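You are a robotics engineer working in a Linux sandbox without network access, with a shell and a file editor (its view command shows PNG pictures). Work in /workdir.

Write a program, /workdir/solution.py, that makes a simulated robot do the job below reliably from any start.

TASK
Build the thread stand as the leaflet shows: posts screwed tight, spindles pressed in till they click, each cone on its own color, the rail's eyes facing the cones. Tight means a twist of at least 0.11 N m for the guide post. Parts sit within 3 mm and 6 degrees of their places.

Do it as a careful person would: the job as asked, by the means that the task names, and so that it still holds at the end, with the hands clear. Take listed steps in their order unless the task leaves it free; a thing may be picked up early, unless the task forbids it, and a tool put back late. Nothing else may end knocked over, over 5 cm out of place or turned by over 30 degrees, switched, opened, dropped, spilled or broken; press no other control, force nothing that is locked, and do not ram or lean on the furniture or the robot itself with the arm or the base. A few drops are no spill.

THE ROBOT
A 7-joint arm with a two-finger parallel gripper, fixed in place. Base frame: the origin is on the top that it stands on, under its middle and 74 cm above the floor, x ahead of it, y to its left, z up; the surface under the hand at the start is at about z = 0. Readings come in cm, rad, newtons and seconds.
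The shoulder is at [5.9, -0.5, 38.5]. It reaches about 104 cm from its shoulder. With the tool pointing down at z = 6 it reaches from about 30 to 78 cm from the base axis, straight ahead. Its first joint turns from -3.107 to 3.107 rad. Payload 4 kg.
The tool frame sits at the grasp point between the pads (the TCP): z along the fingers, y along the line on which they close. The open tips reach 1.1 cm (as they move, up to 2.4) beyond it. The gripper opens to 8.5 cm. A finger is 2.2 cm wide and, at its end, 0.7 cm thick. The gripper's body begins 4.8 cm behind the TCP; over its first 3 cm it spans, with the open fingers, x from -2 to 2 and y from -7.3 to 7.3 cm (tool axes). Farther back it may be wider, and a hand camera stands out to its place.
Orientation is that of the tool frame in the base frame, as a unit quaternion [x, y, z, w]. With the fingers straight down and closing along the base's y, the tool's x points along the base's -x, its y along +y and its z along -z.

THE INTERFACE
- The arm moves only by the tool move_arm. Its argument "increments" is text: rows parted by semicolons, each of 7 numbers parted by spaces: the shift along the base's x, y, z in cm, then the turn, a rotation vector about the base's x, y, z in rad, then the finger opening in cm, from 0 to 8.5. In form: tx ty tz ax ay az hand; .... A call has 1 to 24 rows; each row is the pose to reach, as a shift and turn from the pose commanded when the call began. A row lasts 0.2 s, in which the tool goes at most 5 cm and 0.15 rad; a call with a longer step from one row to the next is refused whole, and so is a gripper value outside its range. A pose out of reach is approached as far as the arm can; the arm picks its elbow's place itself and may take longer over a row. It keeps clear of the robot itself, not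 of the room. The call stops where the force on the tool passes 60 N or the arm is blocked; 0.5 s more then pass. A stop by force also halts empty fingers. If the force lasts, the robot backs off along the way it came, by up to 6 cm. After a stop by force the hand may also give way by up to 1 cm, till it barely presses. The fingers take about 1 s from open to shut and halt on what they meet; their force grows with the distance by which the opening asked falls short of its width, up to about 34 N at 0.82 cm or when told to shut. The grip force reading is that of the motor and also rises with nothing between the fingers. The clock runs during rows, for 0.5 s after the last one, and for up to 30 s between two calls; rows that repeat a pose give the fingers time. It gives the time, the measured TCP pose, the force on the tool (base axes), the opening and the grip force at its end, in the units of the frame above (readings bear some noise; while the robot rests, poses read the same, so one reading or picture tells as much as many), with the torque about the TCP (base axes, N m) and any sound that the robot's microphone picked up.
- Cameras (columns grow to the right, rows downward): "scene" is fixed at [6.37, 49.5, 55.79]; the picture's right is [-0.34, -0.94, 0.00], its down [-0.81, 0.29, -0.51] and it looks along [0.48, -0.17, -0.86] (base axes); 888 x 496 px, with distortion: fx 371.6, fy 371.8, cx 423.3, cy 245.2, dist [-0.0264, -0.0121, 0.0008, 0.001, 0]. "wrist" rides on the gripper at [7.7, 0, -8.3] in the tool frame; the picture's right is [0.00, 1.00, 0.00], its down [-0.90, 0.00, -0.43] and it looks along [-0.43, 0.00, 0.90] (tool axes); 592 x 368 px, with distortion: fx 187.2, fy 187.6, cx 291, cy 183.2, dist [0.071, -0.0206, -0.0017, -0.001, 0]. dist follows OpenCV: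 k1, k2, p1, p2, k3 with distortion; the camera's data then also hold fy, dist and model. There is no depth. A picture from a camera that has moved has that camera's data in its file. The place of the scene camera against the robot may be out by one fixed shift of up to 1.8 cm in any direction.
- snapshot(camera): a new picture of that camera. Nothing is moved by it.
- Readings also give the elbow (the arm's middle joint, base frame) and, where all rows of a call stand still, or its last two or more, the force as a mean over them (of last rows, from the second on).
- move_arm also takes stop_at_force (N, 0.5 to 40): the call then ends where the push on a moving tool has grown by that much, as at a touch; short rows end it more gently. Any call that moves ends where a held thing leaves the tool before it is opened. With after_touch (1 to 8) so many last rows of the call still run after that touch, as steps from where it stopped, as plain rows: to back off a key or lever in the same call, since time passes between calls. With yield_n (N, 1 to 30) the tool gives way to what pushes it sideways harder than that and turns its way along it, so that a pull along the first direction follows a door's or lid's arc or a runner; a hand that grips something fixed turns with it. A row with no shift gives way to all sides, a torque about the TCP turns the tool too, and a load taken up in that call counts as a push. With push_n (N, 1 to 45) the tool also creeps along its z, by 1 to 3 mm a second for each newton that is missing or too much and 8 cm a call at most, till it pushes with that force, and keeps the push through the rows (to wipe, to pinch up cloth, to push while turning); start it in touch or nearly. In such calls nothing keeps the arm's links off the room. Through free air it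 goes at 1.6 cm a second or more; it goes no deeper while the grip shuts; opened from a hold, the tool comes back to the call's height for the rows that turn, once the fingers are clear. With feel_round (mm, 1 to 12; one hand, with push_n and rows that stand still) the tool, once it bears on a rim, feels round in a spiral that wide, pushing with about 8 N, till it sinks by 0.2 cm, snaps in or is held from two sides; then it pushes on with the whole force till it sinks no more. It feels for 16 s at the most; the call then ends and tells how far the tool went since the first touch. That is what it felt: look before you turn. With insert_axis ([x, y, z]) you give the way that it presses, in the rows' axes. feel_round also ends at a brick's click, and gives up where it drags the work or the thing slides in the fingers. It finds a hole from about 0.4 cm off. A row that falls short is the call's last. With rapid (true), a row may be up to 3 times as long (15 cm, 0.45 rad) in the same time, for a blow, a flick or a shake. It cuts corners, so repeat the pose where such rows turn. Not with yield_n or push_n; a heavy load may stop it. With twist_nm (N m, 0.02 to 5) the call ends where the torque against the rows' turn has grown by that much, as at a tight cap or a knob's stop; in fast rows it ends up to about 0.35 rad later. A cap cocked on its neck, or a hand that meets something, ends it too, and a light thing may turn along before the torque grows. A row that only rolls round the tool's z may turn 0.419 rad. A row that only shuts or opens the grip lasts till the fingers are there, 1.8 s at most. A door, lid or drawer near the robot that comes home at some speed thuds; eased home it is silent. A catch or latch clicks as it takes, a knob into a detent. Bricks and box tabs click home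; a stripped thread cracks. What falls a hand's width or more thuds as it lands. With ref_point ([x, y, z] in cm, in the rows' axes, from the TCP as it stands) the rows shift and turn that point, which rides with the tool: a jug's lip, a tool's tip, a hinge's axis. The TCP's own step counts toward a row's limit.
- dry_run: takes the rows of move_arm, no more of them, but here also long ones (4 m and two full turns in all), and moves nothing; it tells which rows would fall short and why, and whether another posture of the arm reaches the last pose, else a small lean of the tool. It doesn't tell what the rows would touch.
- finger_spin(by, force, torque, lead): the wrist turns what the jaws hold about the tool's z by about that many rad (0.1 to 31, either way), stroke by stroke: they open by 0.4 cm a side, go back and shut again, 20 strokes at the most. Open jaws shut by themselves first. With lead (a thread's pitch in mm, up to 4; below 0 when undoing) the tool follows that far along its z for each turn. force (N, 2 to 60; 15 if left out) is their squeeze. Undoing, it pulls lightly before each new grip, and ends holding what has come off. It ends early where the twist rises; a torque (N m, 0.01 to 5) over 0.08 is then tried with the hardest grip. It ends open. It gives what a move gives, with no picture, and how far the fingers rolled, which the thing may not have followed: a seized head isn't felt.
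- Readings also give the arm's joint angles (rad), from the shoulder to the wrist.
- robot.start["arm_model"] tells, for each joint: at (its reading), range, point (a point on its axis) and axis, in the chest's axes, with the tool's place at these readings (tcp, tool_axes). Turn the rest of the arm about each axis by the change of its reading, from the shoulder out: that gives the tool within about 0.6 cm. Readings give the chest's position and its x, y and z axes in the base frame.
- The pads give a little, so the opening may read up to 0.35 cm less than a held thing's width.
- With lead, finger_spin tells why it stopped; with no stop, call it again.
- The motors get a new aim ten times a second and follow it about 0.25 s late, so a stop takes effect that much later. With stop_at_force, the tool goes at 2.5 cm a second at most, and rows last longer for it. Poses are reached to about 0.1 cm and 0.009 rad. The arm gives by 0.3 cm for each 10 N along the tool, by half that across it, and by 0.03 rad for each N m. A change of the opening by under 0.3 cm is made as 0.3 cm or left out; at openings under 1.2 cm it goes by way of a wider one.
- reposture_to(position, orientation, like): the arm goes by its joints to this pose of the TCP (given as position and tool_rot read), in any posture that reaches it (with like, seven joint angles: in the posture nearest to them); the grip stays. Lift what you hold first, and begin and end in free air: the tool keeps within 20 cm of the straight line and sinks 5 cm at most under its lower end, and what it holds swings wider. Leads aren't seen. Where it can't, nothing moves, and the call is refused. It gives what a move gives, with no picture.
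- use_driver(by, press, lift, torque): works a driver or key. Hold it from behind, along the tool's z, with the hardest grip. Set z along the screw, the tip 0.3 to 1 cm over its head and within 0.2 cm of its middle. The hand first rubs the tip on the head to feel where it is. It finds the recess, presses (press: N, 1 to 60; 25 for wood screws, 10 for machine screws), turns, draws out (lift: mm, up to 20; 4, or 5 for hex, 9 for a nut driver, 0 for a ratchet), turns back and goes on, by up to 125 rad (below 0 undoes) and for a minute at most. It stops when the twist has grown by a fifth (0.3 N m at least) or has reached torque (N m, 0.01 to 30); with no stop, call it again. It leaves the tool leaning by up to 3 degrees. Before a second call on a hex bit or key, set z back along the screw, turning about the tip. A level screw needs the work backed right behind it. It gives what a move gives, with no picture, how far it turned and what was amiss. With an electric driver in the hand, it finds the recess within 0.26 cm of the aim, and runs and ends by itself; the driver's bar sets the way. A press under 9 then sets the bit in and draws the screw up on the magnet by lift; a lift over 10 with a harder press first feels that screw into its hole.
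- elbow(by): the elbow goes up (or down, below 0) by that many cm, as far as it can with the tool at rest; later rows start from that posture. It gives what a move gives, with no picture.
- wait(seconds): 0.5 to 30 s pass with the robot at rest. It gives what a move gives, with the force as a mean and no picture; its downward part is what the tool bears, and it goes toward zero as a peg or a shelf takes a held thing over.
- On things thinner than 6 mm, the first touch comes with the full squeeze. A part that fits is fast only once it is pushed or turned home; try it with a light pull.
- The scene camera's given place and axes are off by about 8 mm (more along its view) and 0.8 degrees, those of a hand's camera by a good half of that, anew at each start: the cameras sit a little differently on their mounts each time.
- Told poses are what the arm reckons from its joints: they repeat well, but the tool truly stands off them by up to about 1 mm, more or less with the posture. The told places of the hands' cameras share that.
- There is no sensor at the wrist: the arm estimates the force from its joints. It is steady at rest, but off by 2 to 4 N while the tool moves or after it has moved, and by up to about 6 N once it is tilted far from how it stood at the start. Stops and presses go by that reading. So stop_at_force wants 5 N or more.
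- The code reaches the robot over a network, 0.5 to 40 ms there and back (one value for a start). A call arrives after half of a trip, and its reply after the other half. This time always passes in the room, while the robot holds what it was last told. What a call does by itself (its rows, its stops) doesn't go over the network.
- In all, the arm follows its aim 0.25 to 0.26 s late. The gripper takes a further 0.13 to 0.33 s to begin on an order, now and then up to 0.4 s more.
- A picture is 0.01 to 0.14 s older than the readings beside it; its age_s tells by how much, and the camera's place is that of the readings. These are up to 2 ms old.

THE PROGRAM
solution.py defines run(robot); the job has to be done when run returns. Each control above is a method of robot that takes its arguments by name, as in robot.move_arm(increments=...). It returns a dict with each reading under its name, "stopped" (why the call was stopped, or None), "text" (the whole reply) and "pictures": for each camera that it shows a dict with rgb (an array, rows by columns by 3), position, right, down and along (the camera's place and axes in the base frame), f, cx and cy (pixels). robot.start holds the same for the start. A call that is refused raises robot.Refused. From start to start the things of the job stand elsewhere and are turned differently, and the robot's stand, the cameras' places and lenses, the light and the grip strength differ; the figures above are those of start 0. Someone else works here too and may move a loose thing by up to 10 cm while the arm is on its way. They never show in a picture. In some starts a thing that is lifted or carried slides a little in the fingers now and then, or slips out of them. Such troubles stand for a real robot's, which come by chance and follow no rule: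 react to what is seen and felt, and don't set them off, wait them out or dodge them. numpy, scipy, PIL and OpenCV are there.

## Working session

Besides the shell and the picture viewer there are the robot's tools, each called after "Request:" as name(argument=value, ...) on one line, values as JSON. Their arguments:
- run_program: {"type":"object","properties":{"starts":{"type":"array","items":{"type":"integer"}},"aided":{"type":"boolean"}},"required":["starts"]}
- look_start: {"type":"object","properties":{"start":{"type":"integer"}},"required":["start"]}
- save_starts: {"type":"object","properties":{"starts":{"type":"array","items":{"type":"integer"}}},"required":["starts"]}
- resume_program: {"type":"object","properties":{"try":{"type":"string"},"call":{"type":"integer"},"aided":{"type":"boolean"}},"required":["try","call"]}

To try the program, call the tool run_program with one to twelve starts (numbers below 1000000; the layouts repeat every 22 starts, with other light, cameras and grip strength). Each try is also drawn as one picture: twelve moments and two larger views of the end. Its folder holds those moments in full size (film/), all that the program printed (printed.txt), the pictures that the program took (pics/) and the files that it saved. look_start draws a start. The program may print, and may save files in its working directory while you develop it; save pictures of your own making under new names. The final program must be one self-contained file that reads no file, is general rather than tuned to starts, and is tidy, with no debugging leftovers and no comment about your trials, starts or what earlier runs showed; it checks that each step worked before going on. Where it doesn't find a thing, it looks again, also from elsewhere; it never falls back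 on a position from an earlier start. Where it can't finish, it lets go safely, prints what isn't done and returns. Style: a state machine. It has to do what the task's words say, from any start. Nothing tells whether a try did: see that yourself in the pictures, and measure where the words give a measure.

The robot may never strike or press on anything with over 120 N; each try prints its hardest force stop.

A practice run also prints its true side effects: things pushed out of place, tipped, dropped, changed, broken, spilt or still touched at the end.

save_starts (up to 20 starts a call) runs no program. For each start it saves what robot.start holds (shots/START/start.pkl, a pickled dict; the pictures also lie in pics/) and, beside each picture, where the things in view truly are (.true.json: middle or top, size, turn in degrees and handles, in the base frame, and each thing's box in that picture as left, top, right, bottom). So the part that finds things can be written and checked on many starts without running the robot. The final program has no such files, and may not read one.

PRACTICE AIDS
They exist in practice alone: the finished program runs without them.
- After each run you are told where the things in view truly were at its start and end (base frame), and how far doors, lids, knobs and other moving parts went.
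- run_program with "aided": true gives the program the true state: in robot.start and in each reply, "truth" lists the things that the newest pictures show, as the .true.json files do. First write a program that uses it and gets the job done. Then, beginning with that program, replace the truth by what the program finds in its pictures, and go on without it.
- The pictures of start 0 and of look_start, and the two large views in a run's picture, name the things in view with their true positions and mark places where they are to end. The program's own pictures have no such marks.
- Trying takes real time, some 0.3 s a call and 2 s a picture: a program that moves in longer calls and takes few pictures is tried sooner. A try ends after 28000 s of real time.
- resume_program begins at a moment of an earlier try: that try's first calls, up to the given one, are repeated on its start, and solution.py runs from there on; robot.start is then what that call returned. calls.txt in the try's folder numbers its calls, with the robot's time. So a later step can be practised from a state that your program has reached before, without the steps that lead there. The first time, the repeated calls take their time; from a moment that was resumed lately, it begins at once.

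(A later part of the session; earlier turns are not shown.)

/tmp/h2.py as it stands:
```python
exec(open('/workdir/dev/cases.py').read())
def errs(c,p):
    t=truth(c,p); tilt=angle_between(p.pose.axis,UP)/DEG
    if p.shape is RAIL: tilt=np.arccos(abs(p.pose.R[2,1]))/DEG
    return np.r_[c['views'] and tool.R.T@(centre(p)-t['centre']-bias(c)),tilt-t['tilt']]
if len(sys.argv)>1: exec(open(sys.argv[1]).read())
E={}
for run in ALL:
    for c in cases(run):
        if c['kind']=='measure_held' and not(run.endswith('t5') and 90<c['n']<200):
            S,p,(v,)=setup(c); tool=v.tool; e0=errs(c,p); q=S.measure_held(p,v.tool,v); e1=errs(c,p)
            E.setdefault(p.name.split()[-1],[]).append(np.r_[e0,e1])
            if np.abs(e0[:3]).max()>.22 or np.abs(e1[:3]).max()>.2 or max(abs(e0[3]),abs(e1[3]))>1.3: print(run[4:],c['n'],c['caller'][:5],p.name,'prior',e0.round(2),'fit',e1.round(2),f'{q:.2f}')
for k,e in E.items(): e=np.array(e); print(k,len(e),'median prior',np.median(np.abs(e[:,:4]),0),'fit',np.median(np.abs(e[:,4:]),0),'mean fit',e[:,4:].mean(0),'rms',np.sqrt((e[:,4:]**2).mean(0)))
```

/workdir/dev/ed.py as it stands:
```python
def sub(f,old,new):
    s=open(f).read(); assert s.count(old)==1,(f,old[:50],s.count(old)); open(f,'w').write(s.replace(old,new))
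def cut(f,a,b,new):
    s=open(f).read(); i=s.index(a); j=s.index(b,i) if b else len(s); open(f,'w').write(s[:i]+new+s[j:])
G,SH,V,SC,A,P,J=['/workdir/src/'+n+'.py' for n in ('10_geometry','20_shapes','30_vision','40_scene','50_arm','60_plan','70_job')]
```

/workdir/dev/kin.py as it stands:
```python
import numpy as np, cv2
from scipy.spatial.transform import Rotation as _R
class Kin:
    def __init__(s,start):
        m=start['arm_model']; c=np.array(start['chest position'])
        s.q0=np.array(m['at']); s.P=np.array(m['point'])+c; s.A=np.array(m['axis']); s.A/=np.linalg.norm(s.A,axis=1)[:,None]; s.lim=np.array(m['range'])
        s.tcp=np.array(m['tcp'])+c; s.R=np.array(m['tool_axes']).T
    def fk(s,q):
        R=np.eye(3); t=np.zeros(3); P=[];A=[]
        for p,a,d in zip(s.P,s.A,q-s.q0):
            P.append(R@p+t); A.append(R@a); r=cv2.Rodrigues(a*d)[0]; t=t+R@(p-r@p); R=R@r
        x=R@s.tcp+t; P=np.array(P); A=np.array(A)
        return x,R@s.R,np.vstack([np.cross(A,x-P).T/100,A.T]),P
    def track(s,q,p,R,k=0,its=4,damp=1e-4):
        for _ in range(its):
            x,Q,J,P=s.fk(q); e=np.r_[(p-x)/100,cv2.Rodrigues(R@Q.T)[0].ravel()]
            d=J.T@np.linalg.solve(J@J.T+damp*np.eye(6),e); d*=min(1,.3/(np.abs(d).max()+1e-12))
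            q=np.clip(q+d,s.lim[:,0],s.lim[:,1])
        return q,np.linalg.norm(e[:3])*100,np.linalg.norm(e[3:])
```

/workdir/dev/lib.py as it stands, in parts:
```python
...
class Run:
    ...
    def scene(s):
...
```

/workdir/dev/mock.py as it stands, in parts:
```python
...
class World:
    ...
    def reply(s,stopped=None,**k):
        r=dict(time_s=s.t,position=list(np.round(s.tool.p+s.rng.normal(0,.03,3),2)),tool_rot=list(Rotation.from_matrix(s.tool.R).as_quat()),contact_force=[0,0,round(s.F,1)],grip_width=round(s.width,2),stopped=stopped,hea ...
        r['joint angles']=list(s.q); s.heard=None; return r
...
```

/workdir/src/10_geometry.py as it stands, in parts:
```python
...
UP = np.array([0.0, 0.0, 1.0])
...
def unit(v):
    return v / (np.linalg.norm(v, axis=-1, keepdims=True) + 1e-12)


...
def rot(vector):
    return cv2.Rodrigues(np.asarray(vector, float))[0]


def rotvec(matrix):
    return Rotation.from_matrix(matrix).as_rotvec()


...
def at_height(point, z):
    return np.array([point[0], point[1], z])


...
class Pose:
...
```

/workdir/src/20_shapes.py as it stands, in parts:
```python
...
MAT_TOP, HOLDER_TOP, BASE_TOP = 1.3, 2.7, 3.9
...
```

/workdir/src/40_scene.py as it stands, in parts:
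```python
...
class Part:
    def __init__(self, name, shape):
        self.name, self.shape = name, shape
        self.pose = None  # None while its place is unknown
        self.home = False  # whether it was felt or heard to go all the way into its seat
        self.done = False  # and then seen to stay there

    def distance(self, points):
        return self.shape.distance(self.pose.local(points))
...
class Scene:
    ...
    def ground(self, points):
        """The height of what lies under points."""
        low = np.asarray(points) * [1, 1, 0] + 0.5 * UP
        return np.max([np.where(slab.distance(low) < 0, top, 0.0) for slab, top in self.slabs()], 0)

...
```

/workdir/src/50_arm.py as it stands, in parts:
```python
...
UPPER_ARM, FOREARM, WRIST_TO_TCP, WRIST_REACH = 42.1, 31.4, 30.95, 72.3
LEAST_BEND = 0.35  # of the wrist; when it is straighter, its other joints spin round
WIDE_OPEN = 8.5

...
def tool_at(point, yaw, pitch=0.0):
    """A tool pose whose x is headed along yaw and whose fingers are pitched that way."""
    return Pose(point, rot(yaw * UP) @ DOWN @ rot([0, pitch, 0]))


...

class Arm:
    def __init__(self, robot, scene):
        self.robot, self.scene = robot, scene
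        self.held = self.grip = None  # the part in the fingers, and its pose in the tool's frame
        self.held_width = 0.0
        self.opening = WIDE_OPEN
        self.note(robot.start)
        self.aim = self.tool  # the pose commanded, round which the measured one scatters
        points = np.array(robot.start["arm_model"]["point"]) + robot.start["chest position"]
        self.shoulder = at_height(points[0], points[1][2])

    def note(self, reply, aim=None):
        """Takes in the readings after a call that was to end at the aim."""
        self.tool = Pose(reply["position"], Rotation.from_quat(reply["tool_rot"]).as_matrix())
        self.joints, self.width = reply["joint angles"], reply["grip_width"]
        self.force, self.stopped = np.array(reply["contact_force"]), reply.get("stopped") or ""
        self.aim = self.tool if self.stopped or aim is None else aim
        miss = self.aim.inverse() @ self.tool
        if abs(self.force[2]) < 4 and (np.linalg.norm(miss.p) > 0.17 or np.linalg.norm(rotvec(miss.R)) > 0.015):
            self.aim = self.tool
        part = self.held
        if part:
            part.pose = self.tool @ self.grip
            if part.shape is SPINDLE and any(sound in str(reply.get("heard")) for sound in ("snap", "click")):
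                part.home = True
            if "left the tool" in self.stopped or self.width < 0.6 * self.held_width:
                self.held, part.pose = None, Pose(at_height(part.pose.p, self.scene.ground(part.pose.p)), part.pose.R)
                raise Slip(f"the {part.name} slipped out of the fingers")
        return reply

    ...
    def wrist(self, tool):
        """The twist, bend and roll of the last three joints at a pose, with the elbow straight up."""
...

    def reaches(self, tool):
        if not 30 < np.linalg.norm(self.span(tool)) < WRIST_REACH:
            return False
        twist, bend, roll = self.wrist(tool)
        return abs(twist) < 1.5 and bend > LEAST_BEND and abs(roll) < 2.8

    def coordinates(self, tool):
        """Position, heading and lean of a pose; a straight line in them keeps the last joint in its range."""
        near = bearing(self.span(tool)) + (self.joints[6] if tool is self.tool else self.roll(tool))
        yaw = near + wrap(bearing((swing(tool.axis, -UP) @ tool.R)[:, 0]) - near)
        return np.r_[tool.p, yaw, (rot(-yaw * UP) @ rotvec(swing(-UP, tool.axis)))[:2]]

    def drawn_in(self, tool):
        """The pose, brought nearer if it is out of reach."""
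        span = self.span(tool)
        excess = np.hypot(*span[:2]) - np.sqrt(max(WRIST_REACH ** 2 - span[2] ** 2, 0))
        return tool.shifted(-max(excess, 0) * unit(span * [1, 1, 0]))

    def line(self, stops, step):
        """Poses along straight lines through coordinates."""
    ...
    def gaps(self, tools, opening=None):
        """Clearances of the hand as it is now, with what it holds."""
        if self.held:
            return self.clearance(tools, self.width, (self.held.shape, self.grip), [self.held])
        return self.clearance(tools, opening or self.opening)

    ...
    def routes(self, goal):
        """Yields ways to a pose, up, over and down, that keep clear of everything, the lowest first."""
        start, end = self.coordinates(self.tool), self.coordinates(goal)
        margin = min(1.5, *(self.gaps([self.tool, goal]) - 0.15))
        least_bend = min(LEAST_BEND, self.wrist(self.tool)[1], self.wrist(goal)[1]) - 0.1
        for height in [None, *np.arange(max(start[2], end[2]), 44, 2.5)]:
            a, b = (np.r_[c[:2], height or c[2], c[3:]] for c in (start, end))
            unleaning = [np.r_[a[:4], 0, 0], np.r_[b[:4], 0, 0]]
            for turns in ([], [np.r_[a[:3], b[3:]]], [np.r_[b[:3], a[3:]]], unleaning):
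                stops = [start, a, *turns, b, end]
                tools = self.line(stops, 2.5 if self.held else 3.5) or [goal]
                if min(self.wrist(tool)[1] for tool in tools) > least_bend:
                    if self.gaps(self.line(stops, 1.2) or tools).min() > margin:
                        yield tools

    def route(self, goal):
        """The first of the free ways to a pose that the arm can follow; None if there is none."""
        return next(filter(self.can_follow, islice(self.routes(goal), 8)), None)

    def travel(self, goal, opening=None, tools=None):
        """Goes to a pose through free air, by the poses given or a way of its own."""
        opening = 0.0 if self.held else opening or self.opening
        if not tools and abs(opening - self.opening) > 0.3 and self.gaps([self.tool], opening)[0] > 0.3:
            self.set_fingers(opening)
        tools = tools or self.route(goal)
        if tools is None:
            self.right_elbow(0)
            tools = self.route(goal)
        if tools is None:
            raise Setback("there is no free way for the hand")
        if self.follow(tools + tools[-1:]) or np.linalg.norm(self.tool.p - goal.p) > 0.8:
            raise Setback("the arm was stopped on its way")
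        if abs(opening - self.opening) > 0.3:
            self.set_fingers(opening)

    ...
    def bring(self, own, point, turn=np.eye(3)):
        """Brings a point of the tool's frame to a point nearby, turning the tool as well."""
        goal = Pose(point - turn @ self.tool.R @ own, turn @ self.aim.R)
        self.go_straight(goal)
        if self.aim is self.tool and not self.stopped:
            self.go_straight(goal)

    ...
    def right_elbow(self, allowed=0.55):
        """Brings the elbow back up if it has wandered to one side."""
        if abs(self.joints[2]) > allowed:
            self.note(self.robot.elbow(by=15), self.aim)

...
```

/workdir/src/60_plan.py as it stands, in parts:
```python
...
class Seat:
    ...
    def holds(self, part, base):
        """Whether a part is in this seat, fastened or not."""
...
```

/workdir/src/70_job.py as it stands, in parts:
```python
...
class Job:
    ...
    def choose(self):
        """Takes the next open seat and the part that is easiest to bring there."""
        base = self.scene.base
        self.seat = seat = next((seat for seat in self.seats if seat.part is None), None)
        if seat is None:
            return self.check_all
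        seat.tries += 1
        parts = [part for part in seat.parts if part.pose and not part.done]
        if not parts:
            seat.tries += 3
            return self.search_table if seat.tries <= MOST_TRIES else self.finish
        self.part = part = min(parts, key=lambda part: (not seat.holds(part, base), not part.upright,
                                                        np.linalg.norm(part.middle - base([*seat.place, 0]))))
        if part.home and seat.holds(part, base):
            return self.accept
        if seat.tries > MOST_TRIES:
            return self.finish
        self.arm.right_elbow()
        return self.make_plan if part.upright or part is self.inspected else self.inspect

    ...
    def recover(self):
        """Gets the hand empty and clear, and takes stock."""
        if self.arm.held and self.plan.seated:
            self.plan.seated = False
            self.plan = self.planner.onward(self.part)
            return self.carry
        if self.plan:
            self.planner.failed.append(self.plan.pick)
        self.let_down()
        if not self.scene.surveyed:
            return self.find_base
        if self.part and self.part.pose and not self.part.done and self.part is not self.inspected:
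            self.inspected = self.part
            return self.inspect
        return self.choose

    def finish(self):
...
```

```bash
cd /workdir; for f in 12 15 26; do echo "=== $f"; grep -E "==|WORLD|!!|plan|elbow" /tmp/mock_${f}_1.txt | cut -c1-150 | awk '/!! (approach|make_plan|inspect|carry: there|.*no place)/{c++} c<2' | tail -22; done
```

```text
=== 12
== put_down #204 t=476 spindle q=[-0.6  0.9  0.7  1.1  1.1]
== inspect #209 t=481 spindle q=[-0.6  0.9  0.7  1.1  1.1]
== choose #219 t=490 spindle q=[-0.4  0.5  0.4  1.6 -0.1]
== inspect #219 t=490 spindle q=[-0.4  0.5  0.4  1.6 -0.1]
== choose #229 t=502 spindle q=[-1.   1.8  0.6  0.6  1.2]
   #230 elbow {'by': 15} [np.float64(49.61), np.float64(14.19), np.float64(10.57)] F [0, 0, 0] w 8.5   
== make_plan #230 t=506 spindle q=[-0.2  1.8 -0.7  0.7  2.4]
   plan roll -16 tilt 46 hold [0.   2.04 5.  ] -> seated True [37.45 43.98  2.68] roll -142 tilt 50
== approach #230 t=506 spindle q=[-0.2  1.8 -0.7  0.7  2.4]
   #240 elbow {'by': 15} [np.float64(49.67), np.float64(14.19), np.float64(10.58)] F [0, 0, 0] w 2.8   
!! approach: there is no free way for the hand
== recover #248 t=511 spindle q=[-0.2  1.8 -0.7  0.7  2.4]
== let_down #248 t=511 spindle q=[-0.2  1.8 -0.7  0.7  2.4]
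== inspect #250 t=513 spindle q=[-0.2  1.8 -0.7  0.7  2.4]
== choose #260 t=521 spindle q=[ 0.4  1.6 -0.2  0.9  1.2]
== make_plan #260 t=521 spindle q=[ 0.4  1.6 -0.2  0.9  1.2]
   plan roll -15 tilt 46 hold [0.   2.05 5.  ] -> seated True [37.45 43.98  2.68] roll -142 tilt 50
== approach #260 t=521 spindle q=[ 0.4  1.6 -0.2  0.9  1.2]
   #270 elbow {'by': 15} [np.float64(48.63), np.float64(22.59), np.float64(15.24)] F [0, 0, 0] w 2.8   
== grip #275 t=530 spindle q=[ 0.4  0.4 -0.5  2.  -0.2]
== carry #278 t=534 spindle q=[ 0.3  0.5 -0.5  2.  -0.2]
   #288 elbow {'by': 15} [np.float64(49.62), np.float64(23.74), np.float64(7.36)] F [0, 0, 0] w 0.9   
=== 15
== approach #303 t=588 yellow cone q=[ 0.3  1.2  3.  -1.1 -2.1]
== grip #307 t=593 yellow cone q=[ 0.1  1.6  3.  -0.8 -2.2]
== carry #310 t=598 yellow cone q=[ 0.1  1.7  3.  -0.6 -2.2]
   WORLD slip yellow cone lying z3.6 [18.53 48.87  3.59]
!! carry: the yellow cone slipped out of the fingers
== recover #313 t=601 yellow cone q=[ 0.1  1.5  3.1 -1.  -2.3]
== let_down #313 t=601 yellow cone q=[ 0.1  1.5  3.1 -1.  -2.3]
== inspect #315 t=602 yellow cone q=[ 0.1  1.5  3.1 -1.1 -2.3]
== choose #341 t=609 yellow cone q=[ 0.4  1.5  3.  -1.  -2.3]
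== make_plan #341 t=609 yellow cone q=[ 0.4  1.5  3.  -1.  -2.3]
   plan roll -67 tilt 4 hold [0.   0.08 4.7 ] -> seated False [29.04 56.92  3.94] roll -79 tilt 4
== approach #341 t=609 yellow cone q=[ 0.4  1.5  3.  -1.  -2.3]
   #351 elbow {'by': 15} [np.float64(19.05), np.float64(47.93), np.float64(15.32)] F [0, 0, 0] w 6.6   
!! approach: there is no free way for the hand
== recover #359 t=614 yellow cone q=[ 0.3  1.5  3.1 -1.  -2.3]
== let_down #359 t=614 yellow cone q=[ 0.3  1.5  3.1 -1.  -2.3]
== inspect #361 t=615 yellow cone q=[ 0.3  1.5  3.1 -1.  -2.3]
== choose #387 t=623 yellow cone q=[ 0.4  1.5  3.  -1.  -2.3]
== make_plan #387 t=623 yellow cone q=[ 0.4  1.5  3.  -1.  -2.3]
   plan roll -110 tilt 32 hold [-0.22  0.83  3.  ] -> seated False [29.04 56.92  3.94] roll -99 tilt 32
== approach #387 t=623 yellow cone q=[ 0.4  1.5  3.  -1.  -2.3]
   #397 elbow {'by': 15} [np.float64(19.24), np.float64(47.9), np.float64(15.36)] F [0, 0, 0] w 6.85   
=== 26
== grip #364 t=650 spindle q=[-0.7  1.5  0.7  1.   0.1]
== sink #367 t=655 spindle q=[-0.6  1.5  0.8  0.8  0. ]
== press #368 t=656 spindle q=[-0.6  1.5  0.8  0.8  0. ]
== release #373 t=661 spindle q=[-0.6  1.5  0.8  0.8  0. ]
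== verify #376 t=664 spindle q=[-0.7  1.5  0.7  1.   0.1]
== choose #376 t=664 spindle q=[-0.7  1.5  0.7  1.   0.1]
== accept #376 t=664 spindle q=[-0.7  1.5  0.7  1.   0.1]
== choose #376 t=664 spindle q=[-0.7  1.5  0.7  1.   0.1]
   #377 elbow {'by': 15} [np.float64(35.88), np.float64(44.1), np.float64(15.12)] F [0, 0, 0] w 2.25   
== inspect #377 t=668 spindle q=[-0.2  1.5  0.2  0.8  0.4]
== choose #384 t=673 spindle q=[-0.7  1.   0.   1.   1.6]
   #385 elbow {'by': 15} [np.float64(69.45), np.float64(19.82), np.float64(12.83)] F [0, 0, 0] w 8.5   
== make_plan #385 t=677 spindle q=[-0.2  1.  -0.5  1.1  1.9]
   plan roll -124 tilt 44 hold [0.   2.05 5.95] -> seated True [29.96 49.88  2.63] roll 41 tilt 50
== approach #385 t=677 spindle q=[-0.2  1.  -0.5  1.1  1.9]
== grip #389 t=683 spindle q=[-1.   1.2 -1.3 -1.5  0.9]
== carry #392 t=687 spindle q=[-0.9  1.2 -1.2 -1.4  0.9]
   #402 elbow {'by': 15} [np.float64(67.18), np.float64(31.81), np.float64(5.98)] F [0, 0, 0] w 0.95   
!! carry: there is no free way for the hand
== recover #410 t=692 spindle q=[-0.2  1.2 -1.8 -1.   0.9]
== carry #410 t=692 spindle q=[-0.2  1.2 -1.8 -1.   0.9]
   #419 elbow {'by': 15} [np.float64(67.14), np.float64(31.87), np.float64(5.94)] F [0, 0, 0] w 0.95   
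```

```bash
cd /workdir; cat > /tmp/e5.py <<'E'
exec(open('/workdir/dev/ed.py').read())
sub(A,'''class Arm:
    def __init__(self, robot, scene):
        self.robot, self.scene = robot, scene
''','''class Linkage:
    """The arm's joints, to foresee what they do along a way."""

    def __init__(self, start):
        model, chest = start["arm_model"], np.array(start["chest position"])
        self.rest, self.limits = np.array(model["at"]), np.transpose(model["range"])
        self.points, self.axes = model["point"] + chest, unit(np.array(model["axis"]))
        self.tool = Pose(model["tcp"] + chest, np.transpose(model["tool_axes"]))

    def forward(self, joints):
        """The tool's pose, and how it moves (in m and rad) with each joint."""
        frame, lines = Pose([0, 0, 0]), []
        for point, axis, angle in zip(self.points, self.axes, joints - self.rest):
            lines.append((frame(point), frame.R @ axis))
            turn = rot(angle * axis)
            frame = frame @ Pose(point - turn @ point, turn)
        tool, (points, axes) = frame @ self.tool, map(np.array, zip(*lines))
        return tool, np.vstack([np.cross(axes, tool.p - points).T / 100, axes.T])

    def follows(self, joints, goals):
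        """Whether the joints, moving as little as they can, take the tool through poses with the wrist still bent."""
        least_bend = min(0.2, joints[5] - 0.05) if joints[5] > 0 else -np.inf
        for goal in goals:
            for _ in range(4):
                tool, slopes = self.forward(joints)
                miss = np.r_[(goal.p - tool.p) / 100, rotvec(goal.R @ tool.R.T)]
                step = slopes.T @ np.linalg.solve(slopes @ slopes.T + 1e-4 * np.eye(6), miss)
                joints = np.clip(joints + step / max(1, np.abs(step).max() / 0.3), *self.limits)
            if np.abs(miss).max() > 0.01 or joints[5] < least_bend or abs(joints[6]) > 2.95:
                return False
        return True


class Arm:
    def __init__(self, robot, scene):
        self.robot, self.scene, self.linkage = robot, scene, Linkage(robot.start)
''')
sub(A,'''        points = np.array(robot.start["arm_model"]["point"]) + robot.start["chest position"]
        self.shoulder = at_height(points[0], points[1][2])
''','''        self.shoulder = at_height(self.linkage.points[0], self.linkage.points[1][2])
''')
sub(A,'self.joints, self.width = reply["joint angles"], reply','self.joints, self.width = np.array(reply["joint angles"]), reply')
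sub(A,'LEAST_BEND = 0.35  # of the wrist; when it is straighter, its other joints spin round\n','')
sub(A,'''    def reaches(self, tool):
''','''    def reaches(self, tool):
        """Whether a pose is in easy reach; a wrist that is nearly straight would spin round."""
''')
sub(A,'bend > LEAST_BEND and','0.35 < bend < 1.85 and')
sub(A,'''        least_bend = min(LEAST_BEND, self.wrist(self.tool)[1], self.wrist(goal)[1]) - 0.1
''','')
sub(A,'''                if min(self.wrist(tool)[1] for tool in tools) > least_bend:
                    if self.gaps(self.line(stops, 1.2) or tools).min() > margin:
                        yield tools
''','''                if self.gaps(self.line(stops, 1.2) or tools).min() > margin and self.linkage.follows(self.joints, tools):
                    yield tools
''')
sub(A,'islice(self.routes(goal), 8)','islice(self.routes(goal), 5)')
sub(A,'''        tools = tools or self.route(goal)
        if tools is None:
            self.right_elbow(0)
            tools = self.route(goal)
        if tools is None:
''','''        tools = tools or self.route(goal) or self.detour(goal)
        if tools is None:
''')
sub(A,'''    def travel(self''','''    def detour(self, goal):
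        """A way to a pose after the elbow is righted, here or else with the fingers down over that pose."""
        self.right_elbow(0)
        tools = self.route(goal)
        for height in () if tools else (12, 20, 28):
            over = self.drawn_in(tool_at(goal.p + height * UP, self.coordinates(goal)[3]))
            way = self.gaps([over])[0] > 1.5 and self.route(over)
            if way:
                self.travel(over, tools=way)
                self.right_elbow(0)
                return self.route(goal)
        return tools

    def travel(self''')
E
python3 /tmp/e5.py; export OMP_NUM_THREADS=1; (python3 dev/mock.py all 2 0.25 > /tmp/o1.txt 2>&1 &  python3 dev/mock.py all 1 0.25 > /tmp/o2.txt 2>&1; wait); cat /tmp/o1.txt /tmp/o2.txt | grep -E "RESULT|Error|File|no free|no way|no place" | cut -c1-250
```

```text
[429] make_plan: there is no way to grip the pink cone
[440] make_plan: there is no way to grip the pink cone
[451] make_plan: there is no way to grip the pink cone
[462] make_plan: there is no way to grip the pink cone
[473] make_plan: there is no way to grip the pink cone
[483] make_plan: there is no way to grip the pink cone
[494] make_plan: there is no way to grip the pink cone
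[505] make_plan: there is no way to grip the pink cone
[516] make_plan: there is no way to grip the pink cone
[527] make_plan: there is no way to grip the pink cone
[537] make_plan: there is no way to grip the pink cone
[548] make_plan: there is no way to grip the pink cone
[559] make_plan: there is no way to grip the pink cone
RESULT 0 2 FAIL 5 the pink cone on its spindle gap (0.56, 'spindle', 110) dry 50 q6 0.38 ['slip pink cone lying z2.3']
RESULT 1 2 OK gap (-0.5, 'spindle', 168) dry 76 q6 0.26 ['slip guide post up z9.3', 'slip spindle lying z4.6', 'slip yellow cone lying z3.6', 'slip rail lying z4.5']
RESULT 2 2 OK gap (0.09, 'ground', 178) dry 72 q6 0.31 ['slip guide post lying z3.6', 'slip spindle lying z3.1', 'slip pink cone lying z6.2', 'slip rail lying z2.0']
RESULT 8 2 OK gap (0.11, 'ground', 232) dry 40 q6 0.43 ['slip rail lying z2.0']
RESULT 12 2 OK gap (0.26, 'ground', 79) dry 41 q6 0.27 ['slip guide post lying z3.6']
[549] make_plan: there is no way to grip the blue cone
[552] make_plan: there is no way to grip the blue cone
[554] make_plan: there is no way to grip the blue cone
[557] make_plan: there is no way to grip the blue cone
[559] make_plan: there is no way to grip the blue cone
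[562] make_plan: there is no way to grip the blue cone
[564] make_plan: there is no way to grip the blue cone
[567] make_plan: there is no way to grip the blue cone
[569] make_plan: there is no way to grip the blue cone
[572] make_plan: there is no way to grip the blue cone
[574] make_plan: there is no way to grip the blue cone
[577] make_plan: there is no way to grip the blue cone
[579] make_plan: there is no way to grip the blue cone
RESULT 15 2 FAIL 3 the blue cone on its spindle gap (0.12, 'ground', 150) dry 54 q6 0.32 ['slip spindle lying z4.6', 'slip blue cone lying z2.3']
spind@390 [400] make_plan: there is no way to grip the spindle
[409] make_plan: there is no way to grip the spindle
[419] make_plan: there is no way to grip the spindle
[429] make_plan: there is no way to grip the spindle
[438] make_plan: there is no way to grip the spindle
[448] make_plan: there is no way to grip the spindle
[458] make_plan: there is no way to grip the spindle
[468] make_plan: there is no way to grip the spindle
[477] make_plan: there is no way to grip the spindle
[487] make_plan: there is no way to grip the spindle
[497] make_plan: there is no way to grip the spindle
[506] make_plan: there is no way to grip the spindle
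[516] make_plan: there is no way to grip the spindle
RESULT 17 2 FAIL 6 a spindle pressed into the blue ring gap (-0.46, 'guide post', 133) dry 65 q6 0.26 ['slip spindle lying z2.0']
RESULT 18 2 OK gap (-0.05, 'guide post', 132) dry 54 q6 0.36 ['slip spindle lying z4.6']
RESULT 23 2 OK gap (-0.29, 'spindle', 224) dry 97 q6 0.22 ['slip guide post lying z2.2', 'slip spindle lying z4.6', 'slip blue cone up z6.0', 'slip rail lying z2.0']
RESULT 26 2 OK gap (0.2, 'ground', 215) dry 35 q6 0.38 []
RESULT 31 2 OK gap (0.18, 'ground', 256) dry 53 q6 0.40 ['slip spindle lying z2.0', 'slip rail lying z2.0']
RESULT 33 2 OK gap (0.1, 'ground', 189) dry 43 q6 0.41 []
RESULT 0 1 OK gap (0.22, 'ground', 213) dry 34 q6 0.29 []
RESULT 1 1 OK gap (0.06, 'ground', 345) dry 62 q6 0.30 ['slip spindle lying z4.6', 'slip pink cone lying z3.6']
RESULT 2 1 OK gap (0.25, 'ground', 224) dry 47 q6 0.40 ['slip yellow cone lying z5.3']
RESULT 8 1 OK gap (0.01, 'ground', 233) dry 40 q6 0.43 ['slip rail lying z2.0']
RESULT 12 1 OK gap (0.06, 'ground', 329) dry 92 q6 0.21 ['slip guide post lying z2.2', 'slip spindle lying z3.4', 'slip spindle lying z2.0', 'slip spindle lying z3.4', 'slip pink cone up z8.6', 'slip yellow cone lying z3.6']
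RESULT 15 1 OK gap (0.19, 'ground', 385) dry 75 q6 0.34 ['slip spindle up z8.1', 'slip spindle lying z2.0', 'slip spindle up z5.5', 'slip pink cone lying z6.2', 'slip pink cone up z6.0', 'slip pincushion up z3.4']
RESULT 17 1 OK gap (0.13, 'ground', 465) dry 85 q6 0.11 ['slip guide post lying z2.2', 'slip spindle lying z4.6', 'slip blue cone lying z3.6', 'slip rail lying z2.0']
RESULT 18 1 OK gap (0.12, 'ground', 216) dry 45 q6 0.44 ['slip rail lying z2.0']
RESULT 23 1 OK gap (0.2, 'ground', 147) dry 51 q6 0.38 ['slip pink cone lying z2.3', 'slip pincushion up z3.4', 'slip rail lying z2.0']
RESULT 26 1 OK gap (0.1, 'ground', 151) dry 100 q6 0.38 ['slip guide post lying z2.2', 'slip guide post up z9.3', 'slip guide post lying z2.2', 'slip spindle lying z4.5', 'slip spindle lying z2.0', 'slip rail lying z3.1']
RESULT 31 1 OK gap (0.16, 'ground', 300) dry 52 q6 0.36 ['slip blue cone lying z3.6', 'slip blue cone up z6.0']
RESULT 33 1 OK gap (0.14, 'ground', 288) dry 51 q6 0.41 ['slip yellow cone up z6.0', 'slip rail lying z2.0']
```

```bash
cd /workdir; grep -B12 -A3 -E "WORLD" /tmp/mock_0_2.txt | grep -E "WORLD|plan|held" | cut -c1-170; grep -E "WORLD|plan " /tmp/mock_15_2.txt | tail -3; grep -E "WORLD|plan " /tmp/mock_17_2.txt | tail -3; echo; awk '/#12[0-9] /{f=1} /#14[5-9] /{f=0} f' /tmp/mock_17_2.txt | cut -c1-170; awk '/#15[0-9] /{f=1} /#17[5-9] /{f=0} f' /tmp/mock_1_2.txt | cut -c1-170; cat dev/drops.py
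```

```text
== make_plan #132 t=407 pink cone q=[-0.2  1.7  0.2  0.7  0.6]
   plan roll 47 tilt 20 hold [-0.  -0.   6.3] -> seated True [24.47 46.82  3.74] roll 106 tilt 20
   WORLD slip pink cone lying z2.3 [45.18 75.57  2.29]
   #142 move_a {} [np.float64(32.1), np.float64(69.64), np.float64(28.79)] F [0, 0, 0] w 0 the held thing left the tool  
== make_plan #303 t=574 blue cone q=[-0.2  0.7 -0.1  0.9  0.6]
== make_plan #308 t=577 blue cone q=[-0.2  0.7 -0.1  0.9  0.6]
== make_plan #313 t=579 blue cone q=[-0.2  0.7 -0.1  0.9  0.6]
== make_plan #251 t=497 spindle q=[ 0.5  1.1 -0.6  1.3 -0.8]
== make_plan #262 t=506 spindle q=[ 0.5  1.1 -0.6  1.3 -0.8]
== make_plan #273 t=516 spindle q=[ 0.5  1.1 -0.6  1.3 -0.8]

== align #120 t=379 spindle q=[ 0.4  1.4 -0.4  0.8 -0.5]
   held #121 q=0.70 slid [0.02 0.1  0.17] [ 0. -0.  0.] at [47.3  37.38  9.74] err [ 0.02 -0.04 -0.06] tilt 0.0/0
   base True [47.3  37.49  3.9 ] 147.66 []
== sink #122 t=380 spindle q=[ 0.4  1.4 -0.4  0.8 -0.4]
   #123 move_a {'stop_a': 9} [np.float64(47.29), np.float64(37.54), np.float64(8.76)] F [0, 0, 0] w 0.95 the force on the tool changed  
   sunk -> press h=-1.26 off [-0.03  0.04]
== press #123 t=383 spindle q=[ 0.3  1.4 -0.4  0.8 -0.4]
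   #125 move_a {} [np.float64(47.23), np.float64(37.56), np.float64(8.76)] F [0, 0, np.float64(12.6)] w 0.95   
   #126 move_a {} [np.float64(47.23), np.float64(37.61), np.float64(8.72)] F [0, 0, np.float64(18.9)] w 0.95   
   #127 move_a {} [np.float64(47.23), np.float64(37.54), np.float64(8.74)] F [0, 0, np.float64(25.2)] w 0.95  snap 
== release #128 t=387 spindle q=[ 0.3  1.4 -0.4  0.8 -0.4]
== verify #131 t=390 spindle q=[ 0.4  1.4 -0.4  0.9 -0.5]
   base True [47.32 37.43  3.9 ] 147.66 []
   measure #131 spindle q=0.80 at [47.2  37.44  6.66] err [-0.01 -0.1  -0.04] tilt 0.0/0
   seated True off [0.1  0.05]
== choose #131 t=390 spindle q=[ 0.4  1.4 -0.4  0.9 -0.5]
== accept #131 t=390 spindle q=[ 0.4  1.4 -0.4  0.9 -0.5]
== choose #131 t=390 spindle q=[ 0.4  1.4 -0.4  0.9 -0.5]
== inspect #131 t=390 spindle q=[ 0.4  1.4 -0.4  0.9 -0.5]
   base True [47.32 37.46  3.9 ] 147.66 []
   measure #138 spindle q=0.80 at [58.71 27.06  2.06] err [-0.06  0.05  0.02] tilt 93.5/94 yaw -142.3/None
   measure #141 spindle q=0.80 at [58.72 27.05  2.04] err [-0.06  0.04  0.  ] tilt 93.5/94 yaw -142.3/None
== choose #141 t=400 spindle q=[ 0.5  1.1 -0.7  1.3 -0.7]
== make_plan #141 t=400 spindle q=[ 0.5  1.1 -0.7  1.3 -0.7]
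!! make_plan: there is no way to grip the spindle
== recover #141 t=400 spindle q=[ 0.5  1.1 -0.7  1.3 -0.7]
== let_down #141 t=400 spindle q=[ 0.5  1.1 -0.7  1.3 -0.7]
== inspect #143 t=401 spindle q=[ 0.5  1.1 -0.7  1.3 -0.7]
   base True [47.31 37.44  3.9 ] 147.66 []
== verify #151 t=409 spindle q=[ 0.2  1.5 -0.2  0.8  0.9]
   base True [41.51 39.89  3.84] 135.26 []
   measure #151 spindle q=0.80 at [41.37 39.67  6.67] err [-0.01 -0.02  0.03] tilt 0.0/0
   seated True off [-0.06  0.26]
== choose #151 t=409 spindle q=[ 0.2  1.5 -0.2  0.8  0.9]
== accept #151 t=409 spindle q=[ 0.2  1.5 -0.2  0.8  0.9]
== choose #151 t=409 spindle q=[ 0.2  1.5 -0.2  0.8  0.9]
== inspect #151 t=409 spindle q=[ 0.2  1.5 -0.2  0.8  0.9]
   base True [41.47 39.92  3.84] 135.26 []
   measure #158 spindle q=0.80 at [40.76 39.14  4.61] err [-0.02 -0.   -0.02] tilt 93.5/94 yaw 134.9/None
   measure #161 spindle q=0.80 at [40.78 39.14  4.6 ] err [ 0.01 -0.   -0.04] tilt 93.5/94 yaw 134.9/None
== choose #161 t=416 spindle q=[ 0.3  0.9 -0.1  1.5  0.4]
== make_plan #161 t=416 spindle q=[ 0.3  0.9 -0.1  1.5  0.4]
   plan roll 76 tilt 4 hold [0.   2.14 7.4 ] -> seated False [18.41 63.94  2.29] roll -98 tilt 4
== approach #161 t=416 spindle q=[ 0.3  0.9 -0.1  1.5  0.4]
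   base True [41.47 39.88  3.84] 135.26 []
   measure #165 spindle q=0.80 at [40.78 39.19  4.64] err [0.01 0.05 0.  ] tilt 93.5/94 yaw 134.9/None
== grip #165 t=420 spindle q=[0.  1.5 0.1 0.7 1.4]
   #167 move_a {'stop_a': 12} [np.float64(38.39), np.float64(41.65), np.float64(6.52)] F [0, 0, 0] w 2.8   
== carry #168 t=424 spindle q=[0.  1.6 0.1 0.6 1.4]
== put_down #172 t=437 spindle q=[ 0.5  1.1 -0.7  1.  -1.4]
   held #173 q=0.70 slid [-0.01 -0.01 -0.08] [ 0. -0. -0.] at [21.99 61.94  3.92] err [0.   0.   0.09] tilt 93.5/94 yaw -30.0/None
"""static test: can a dropped part be gripped?  python3 dev/drops.py kinds n"""
import sys; _a=sys.argv; sys.argv=['x']; __name__='m'; exec(open('/workdir/dev/mock.py').read())
def stage(lay,k,seed):
    global W
    W=World(lay,seed,0); S=W.S; order=[*S.posts,*S.spindles,*S.cones.values(),S.cushion,S.rail]
    for seat,p in list(zip(W.seats,order))[:k]:
        z={POST:0,SPINDLE:-1.25}.get(p.shape,seat.home); p.pose=Pose(S.base([*seat.place,z])); p.home=p.done=True
    p=order[k]; seat=W.seats[k]; t=W.rng.random()**.6
    p.pose=p.pose.shifted(t*(S.base([*seat.place,0])-p.middle)*[1,1,0]); W.drop(p,'')
    return S,p,seat,Planner(W.kin)
if _a[1]!='-':
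  for k in map(int,_a[1].split(',')):
    res=[]; t0=time.time()
    for seed in range(int(_a[2])):
        for lay in DS:
            S,p,seat,P=stage(lay,k,seed)
            r='seat' if P.to_seat(p,seat) else 'free' if P.to_free_spot(p,seat) else 'drag' if hasattr(P,'dislodge') and P.dislodge(p) else 'NOPAIR' if any(P.picks(p,True)) else 'NOPICK'
            res.append(r)
            if r.isupper(): _print('  ',k,lay,seed,r,S.base.local(p.middle).round(1),'yaw %.0f'%(wrap(bearing(p.pose.axis)-S.base.yaw)/DEG),'up' if p.upright else '','r %.0f'%np.hypot(*p.middle[:2]))
    _print(k,p.name,{r:res.count(r) for r in set(res)},'%.1f s each'%((time.time()-t0)/len(res)),flush=True)
```

```bash
cd /workdir; export OMP_NUM_THREADS=1; (timeout 560 python3 dev/drops.py 0,2,4,8 4 > /tmp/o1.txt 2>&1 & timeout 560 python3 dev/drops.py 1,5,7,9 4 > /tmp/o2.txt 2>&1; wait); cat /tmp/o1.txt /tmp/o2.txt
```

```text
0 guide post {'seat': 29, 'free': 19} 1.3 s each
2 spindle {'seat': 12, 'free': 36} 1.6 s each
   4 2 0 NOPICK [-8.   2.4  0.8] yaw 158  r 63
   4 0 1 NOPAIR [9.3 4.  4.3] yaw 37 up r 57
4 spindle {'seat': 13, 'NOPICK': 1, 'NOPAIR': 1, 'free': 33} 1.6 s each
   8 0 3 NOPICK [6.  6.  2.2] yaw 37 up r 58
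8 pincushion {'seat': 37, 'NOPICK': 1, 'free': 10} 0.6 s each
1 guide post {'free': 16, 'seat': 32} 1.0 s each
5 pink cone {'free': 23, 'seat': 25} 1.2 s each
7 blue cone {'free': 20, 'seat': 28} 1.1 s each
   9 17 0 NOPICK [-2.8  5.9  0.6] yaw 7  r 56
   9 23 0 NOPAIR [-7.   8.1  0.7] yaw -25  r 50
   9 26 0 NOPICK [7.5 4.4 0.7] yaw 3  r 54
   9 1 2 NOPAIR [-4.7  4.5  0.7] yaw 4  r 53
   9 17 3 NOPICK [-1.  10.9 -2. ] yaw 3  r 51
9 rail {'NOPICK': 3, 'NOPAIR': 2, 'free': 25, 'seat': 18} 0.2 s each
```

```bash
cd /workdir; cat > /tmp/e6.py <<'E'
exec(open('/workdir/dev/ed.py').read())
sub(J,'''        self.part = part = min(parts, key=lambda part: (not seat.holds(part, base), not part.upright,
                                                        np.linalg.norm(part.middle - base([*seat.place, 0]))))
''','''        self.part = part = min(parts, key=lambda part: (
            not seat.holds(part, base), part.setbacks // 2, self.scene.ground(part.middle) < BASE_TOP, not part.upright,
            np.linalg.norm(part.middle - base([*seat.place, 0]))))
''')
sub(J,'"""Takes the next open seat and the part that is easiest to bring there."""','"""Takes the next open seat, and the part that is in the way on the base or else easiest to bring."""')
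sub(SC,'''        self.done = False  # and then seen to stay there
''','''        self.done = False  # and then seen to stay there
        self.setbacks = 0
''')
sub(J,'''            self.inspected = self.part
            return self.inspect
''','''            self.inspected = self.part
            self.part.setbacks += 1
            return self.inspect
''')
E
grep -c setbacks src/70_job.py; grep -q setbacks src/70_job.py || python3 /tmp/e6.py; export OMP_NUM_THREADS=1; (python3 dev/mock.py all 3 0.2 > /tmp/o1.txt 2>&1 &  (python3 /tmp/h2.py; python3 dev/mock.py all 0 0) > /tmp/o2.txt 2>&1; wait); cat /tmp/o1.txt /tmp/o2.txt | grep -E "RESULT|Error|File|no free|no way|no place|prior" | uniq -f1 | cut -c1-250
```

```text
0
RESULT 0 3 OK gap (0.05, 'blue cone', 222) dry 47 q6 0.22 ['slip spindle lying z3.4', 'slip blue cone up z6.0']
RESULT 1 3 OK gap (0.12, 'ground', 154) dry 48 q6 0.30 ['slip rail lying z2.0']
RESULT 2 3 OK gap (0.27, 'ground', 267) dry 46 q6 0.24 ['slip yellow cone up z4.7']
RESULT 8 3 OK gap (0.22, 'ground', 242) dry 44 q6 0.35 ['slip pink cone lying z3.6']
RESULT 12 3 OK gap (-0.03, 'spindle', 242) dry 68 q6 0.20 ['slip guide post lying z3.6', 'slip spindle lying z3.4', 'slip spindle lying z4.6']
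RESULT 15 3 OK gap (-0.8, 'pink cone', 326) dry 107 q6 0.20 ['slip spindle lying z2.0', 'slip spindle lying z4.2', 'slip spindle lying z2.0', 'slip pink cone lying z3.6', 'slip pink cone up z6.0', 'slip pincushion up z3.4', 'slip pincushion lying z3.
RESULT 17 3 OK gap (-0.09, 'ground', 218) dry 58 q6 0.22 ['slip guide post lying z2.2', 'slip yellow cone lying z3.6']
RESULT 18 3 OK gap (0.03, 'ground', 221) dry 54 q6 0.40 ['slip pink cone up z6.0', 'slip blue cone lying z3.6']
RESULT 23 3 OK gap (0.25, 'ground', 209) dry 58 q6 0.26 ['slip guide post lying z4.8', 'slip yellow cone lying z3.6', 'slip blue cone lying z3.6']
RESULT 26 3 OK gap (0.1, 'ground', 249) dry 41 q6 0.34 ['slip guide post lying z4.8']
RESULT 31 3 OK gap (0.24, 'ground', 255) dry 44 q6 0.40 ['slip rail lying z2.0']
RESULT 33 3 OK gap (0.05, 'ground', 368) dry 65 q6 0.31 ['slip guide post lying z3.6', 'slip spindle lying z2.0']
start0 189 measu spindle prior [-0.07 -0.11 -0.05  0.31] fit [ 0.05  0.05 -0.42  0.15] 0.79
start0 193 measu spindle prior [ 0.38 -0.02 -0.34 -0.51] fit [ 0.19 -0.09 -0.27  0.72] 0.68
start0 195 measu spindle prior [ 0.13 -0.13 -0.27  0.56] fit [ 0.15 -0.14 -0.33  0.17] 0.75
start0 307 measu rail prior [-0.1   0.12 -0.05 -1.84] fit [ 0.07  0.01  0.07 -1.48] 0.85
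start1 53 measu guide post prior [-0.01 -0.04 -0.3  -0.94] fit [-0.01 -0.02 -0.11 -0.24] 0.80
start1 161 measu pink cone prior [-0.07  0.   -0.12  0.15] fit [ 0.02  0.11 -0.15  1.76] 0.55
start5 296 measu guide post prior [-0.13 -0.14 -0.08 -0.56] fit [-0.32 -0.12 -0.38  3.96] 0.37
start6 232 measu rail prior [ 0.04  0.13  0.13 -2.64] fit [ 0.02  0.03  0.02 -2.59] 0.84
start6 237 measu rail prior [ 0.14  0.08  0.06 -1.7 ] fit [ 0.08  0.09  0.09 -1.65] 0.81
start11 213 measu blue cone prior [ 0.28  0.02 -0.06  0.41] fit [ 0.04 -0.02 -0.03  0.18] 0.89
start15 93 measu guide post prior [ 0.03 -0.03  0.02 -0.73] fit [-0.4   0.09  0.43  1.42] 0.63
start15 97 measu guide post prior [-0.97  0.03  1.12 -5.94] fit [-0.94  0.04  1.09 -5.72] 0.73
start15 224 measu blue cone prior [ 0.2  -0.08 -0.59  0.8 ] fit [ 0.43 -0.15  0.01  4.5 ] 0.54
start15 282 measu rail prior [-0.04 -0.    0.2  -9.33] fit [ 0.    0.09 -0.05 -8.87] 0.73
start15 330 measu rail prior [-0.01  0.   -0.08  3.49] fit [0.03 0.06 0.1  3.63] 0.89
start15 355 measu rail prior [-0.27  0.06 -0.07 -1.59] fit [-0.06  0.07  0.08 -1.47] 0.85
start15 360 measu rail prior [-0.01  0.05  0.09 -1.44] fit [ 0.01  0.06  0.07 -1.51] 0.84
start17 156 measu pink cone prior [-0.04  0.01 -0.11 -1.82] fit [-0.06  0.09 -0.02 -0.26] 0.81
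start17 268 measu pincushion prior [ 0.33  0.13 -0.35  0.28] fit [ 0.27  0.13 -0.42  0.28] 0.52
start17 272 measu pincushion prior [ 0.17  0.07 -0.46 -0.18] fit [ 0.1   0.03 -0.19 -0.18] 0.54
post 17 median prior [0.087 0.118 0.079 0.558] fit [0.052 0.076 0.072 0.24 ] mean fit [-0.088  0.032  0.039 -0.078] rms [0.264 0.078 0.305 1.752]
spindle 26 median prior [0.056 0.112 0.054 0.213] fit [0.037 0.06  0.041 0.243] mean fit [ 0.011  0.033 -0.024  0.277] rms [0.069 0.075 0.126 0.329]
cone 20 median prior [0.078 0.085 0.052 0.238] fit [0.044 0.058 0.041 0.31 ] mean fit [ 0.029 -0.002 -0.041  0.659] rms [0.11  0.075 0.055 1.183]
pincushion 6 median prior [0.15  0.132 0.145 0.209] fit [0.09  0.045 0.139 0.214] mean fit [ 0.054  0.019 -0.095 -0.003] rms [0.134 0.069 0.206 0.341]
rail 10 median prior [0.068 0.059 0.075 1.644] fit [0.044 0.064 0.075 1.494] mean fit [ 0.03   0.038  0.062 -1.552] rms [0.049 0.071 0.076 3.297]
RESULT 0 0 OK gap (0.27, 'ground', 218) dry 35 q6 0.29 []
RESULT 1 0 OK gap (0.09, 'ground', 250) dry 43 q6 0.35 []
RESULT 2 0 OK gap (0.15, 'ground', 247) dry 42 q6 0.35 []
RESULT 8 0 OK gap (0.07, 'ground', 212) dry 35 q6 0.43 []
RESULT 12 0 OK gap (0.29, 'ground', 212) dry 35 q6 0.26 []
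RESULT 15 0 OK gap (0.11, 'ground', 237) dry 40 q6 0.44 []
RESULT 17 0 OK gap (0.18, 'ground', 254) dry 42 q6 0.22 []
RESULT 18 0 OK gap (0.18, 'ground', 239) dry 40 q6 0.44 []
RESULT 23 0 OK gap (0.25, 'ground', 251) dry 43 q6 0.31 []
RESULT 26 0 OK gap (0.2, 'ground', 214) dry 35 q6 0.38 []
RESULT 31 0 OK gap (0.09, 'ground', 234) dry 39 q6 0.40 []
RESULT 33 0 OK gap (0.22, 'ground', 189) dry 43 q6 0.41 []
```

```bash
cd /workdir; awk '/#(29[0-9]|3[01][0-9]) /{f=1} /#33[0-9] /{f=0} f' /tmp/mock_15_3.txt | sed 's/np.float64//g' | cut -c1-170; awk '/#21[0-9] /{f=1} /#24[0-9] /{f=0} f' runs/018_start15/trace.txt | cut -c1-190
```

```text
   measure #290 pink cone q=0.80 at [25.74 58.9   3.62] err [-0.02  0.02  0.03] tilt 94.2/94 yaw -141.5/None
== choose #290 t=564 pink cone q=[-0.5  1.   0.9  1.3  1. ]
== make_plan #290 t=564 pink cone q=[-0.5  1.   0.9  1.3  1. ]
   plan roll -93 tilt 32 hold [-0.28  1.03  6.3 ] -> seated False [31.87 59.75  3.94] roll -96 tilt 32
== approach #290 t=564 pink cone q=[-0.5  1.   0.9  1.3  1. ]
   base True [50.15 38.49  3.87] 122.43 []
   measure #294 pink cone q=0.80 at [25.85 58.82  3.58] err [ 0.08 -0.05 -0.01] tilt 94.2/94 yaw -141.5/None
== grip #294 t=570 pink cone q=[ 0.3  1.5  0.6  0.6 -1.3]
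   #296 move_a {'stop_a': 12} [(24.37), (58.04), (4.46)] F [0, 0, 0] w 6.37   
== carry #297 t=575 pink cone q=[ 0.3  1.5  0.6  0.5 -1.4]
== put_down #300 t=578 pink cone q=[ 0.3  0.8  0.3  1.3 -1.6]
   held #301 q=0.70 slid [-0.02  0.07 -0.03] [ 0.    0.01 -0.  ] at [27.22 59.76  5.42] err [ 0.08 -0.05 -0.  ] tilt 94.2/94 yaw -180.0/None
   #303 move_a {'stop_a': 7} [(25.65), (60.11), (4.37)] F [0, 0, 0] w 4.55 the force on the tool changed  
== inspect #305 t=583 pink cone q=[ 0.3  0.8  0.3  1.3 -1.6]
   base False [50.15 38.49  3.87] 122.43 []
   measure #312 pink cone q=0.80 at [27.28 60.    3.42] err [ 0.08  0.12 -0.09] tilt 94.2/94 yaw -180.0/None
   measure #315 pink cone q=0.80 at [27.17 59.88  3.46] err [-0.03 -0.   -0.04] tilt 94.2/94 yaw -180.0/None
== choose #315 t=593 pink cone q=[-0.2  0.7  0.2  1.5 -0.1]
== make_plan #315 t=593 pink cone q=[-0.2  0.7  0.2  1.5 -0.1]
   plan roll -108 tilt 46 hold [-0.29  1.1   6.3 ] -> seated True [54.56 31.56  3.87] roll -45 tilt 50
== approach #315 t=593 pink cone q=[-0.2  0.7  0.2  1.5 -0.1]
   base True [50.15 38.5   3.87] 122.43 []
   measure #319 pink cone q=0.80 at [27.2  59.94  3.59] err [-0.    0.06  0.09] tilt 94.2/94 yaw -180.0/None
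== grip #319 t=597 pink cone q=[ 0.5  0.8  0.3  1.3 -1.7]
   #321 move_a {'stop_a': 12} [(25.55), (60.3), (4.53)] F [0, 0, 0] w 6.37   
== carry #322 t=602 pink cone q=[ 0.5  0.8  0.3  1.2 -1.7]
   WORLD slip pink cone up z6.0 [24.32 57.98  6.  ]
   #325 move_a {} [(25.51), (60.29), (9.08)] F [0, 0, 0] w 0 the held thing left the tool  
!! carry: the pink cone slipped out of the fingers
== recover #325 t=603 pink cone q=[ 0.5  0.9  0.3  1.2 -1.7]
== let_down #325 t=603 pink cone q=[ 0.5  0.9  0.3  1.2 -1.7]
== inspect #327 t=605 pink cone q=[ 0.5  0.9  0.3  1.2 -1.7]
   base False [50.15 38.5   3.87] 122.43 []
== verify #210 t=528 yellow cone q=[-0.3  1.3  0.2  1.   0.4]
   base True [50.15 38.49  3.88] 122.31 [ 0.18 -0.06 -0.02]
   measure #210 yellow cone q=0.75 at [50.13 38.4   8.6 ] err [ 0.23 -0.1   0.  ] tilt 0.0/0
   seated True off [-0.06  0.06]
== choose #210 t=528 yellow cone q=[-0.3  1.3  0.2  1.   0.4]
== accept #210 t=528 yellow cone q=[-0.3  1.3  0.2  1.   0.4]
== choose #210 t=528 yellow cone q=[-0.3  1.3  0.2  1.   0.4]
== make_plan #210 t=528 blue cone q=[-0.3  1.3  0.2  1.   0.4]
   plan roll 23 tilt 28 hold [0.  0.  6.3] -> seated True [45.76 45.43  3.88] roll 100 tilt 28
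== approach #210 t=528 blue cone q=[-0.3  1.3  0.2  1.   0.4]
   base False [50.15 38.49  3.88] 122.31 [ 0.18 -0.06 -0.02]
   measure #214 blue cone q=0.88 at [34.2  80.67  6.01] err [ 0.2  -0.03  0.01] tilt 0.0/0
== grip #214 t=533 blue cone q=[-0.4  0.8  0.2  0.8  0.4]
   #216 move_a {'stop_a': 12} [34.19, 80.64, 7.56] F [0.3, -0.6, 1.9] w 6.4   
== carry #217 t=539 blue cone q=[-0.4  0.4  0.2  0.9  0.4]
== align #220 t=545 blue cone q=[-0.8  1.1  0.2  1.1  1.5]
   held #221 q=0.81 slid [-0.01  0.04 -0.09] [ 0.48 -0.4  -0.01] at [45.86 45.34 17.39] err [ 0.26 -0.06 -0.01] tilt 1.0/0
   base True [50.19 38.51  3.88] 122.35 [ 0.21 -0.04 -0.02]
== sink #222 t=546 blue cone q=[-0.8  1.2  0.2  1.1  1.5]
   #223 move_a {'stop_a': 9} [45.75, 45.55, 10.72] F [1.7, 0.3, 2.9] w 4.44 stopped in row 20: the force on the tool changed by as much   
   held #224 q=0.57 slid [ 0.2  -0.03  0.63] [0.98 5.01 0.02] at [45.46 45.85  8.73] err [-0.14  0.15  0.13] tilt 4.5/0
   sunk -> release h=0.16 off [0.84 0.24]
== release #224 t=551 blue cone q=[-0.8  1.2  0.3  1.   1.5]
== verify #227 t=554 blue cone q=[-0.8  1.2  0.3  1.1  1.6]
   base True [50.19 38.49  3.88] 122.33 [ 0.21 -0.06 -0.02]
   measure #227 blue cone q=0.00 at [45.46 45.83  8.6 ] err [-0.04  0.23 -0.  ] tilt 0.0/0
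   measure #227 blue cone q=0.00 at [45.39 45.73  8.6 ] err [-0.11  0.13 -0.  ] tilt 0.0/0
   seated None off [0.54 0.06]
   base True [50.18 38.51  3.88] 122.26 [ 0.2  -0.03 -0.02]
   measure #232 blue cone q=0.77 at [45.69 45.59  8.58] err [ 0.19 -0.01 -0.02] tilt 0.0/0
   seated True off [0.17 0.02]
== choose #232 t=558 blue cone q=[-0.6  1.2  0.7  1.2  1.5]
== accept #232 t=558 blue cone q=[-0.6  1.2  0.7  1.2  1.5]
== choose #232 t=558 blue cone q=[-0.6  1.2  0.7  1.2  1.5]
== make_plan #232 t=558 pincushion q=[-0.6  1.2  0.7  1.2  1.5]
   plan roll 37 tilt 0 hold [0.   0.   3.25] -> seated True [41.13 51.91  3.88] roll 34 tilt 0
== approach #232 t=558 pincushion q=[-0.6  1.2  0.7  1.2  1.5]
   base False [50.18 38.51  3.88] 122.26 [ 0.2  -0.03 -0.02]
   measure #236 pincushion q=0.00 at [13.5  63.54  3.35] err [-0.2   7.34 -0.05] tilt 0.0/0
!! the pincushion is not where it was
== inspect #236 t=565 pincushion q=[-0.4  1.   0.4  1.1  0.4]
   base False [50.18 38.51  3.88] 122.26 [ 0.2  -0.03 -0.02]
```

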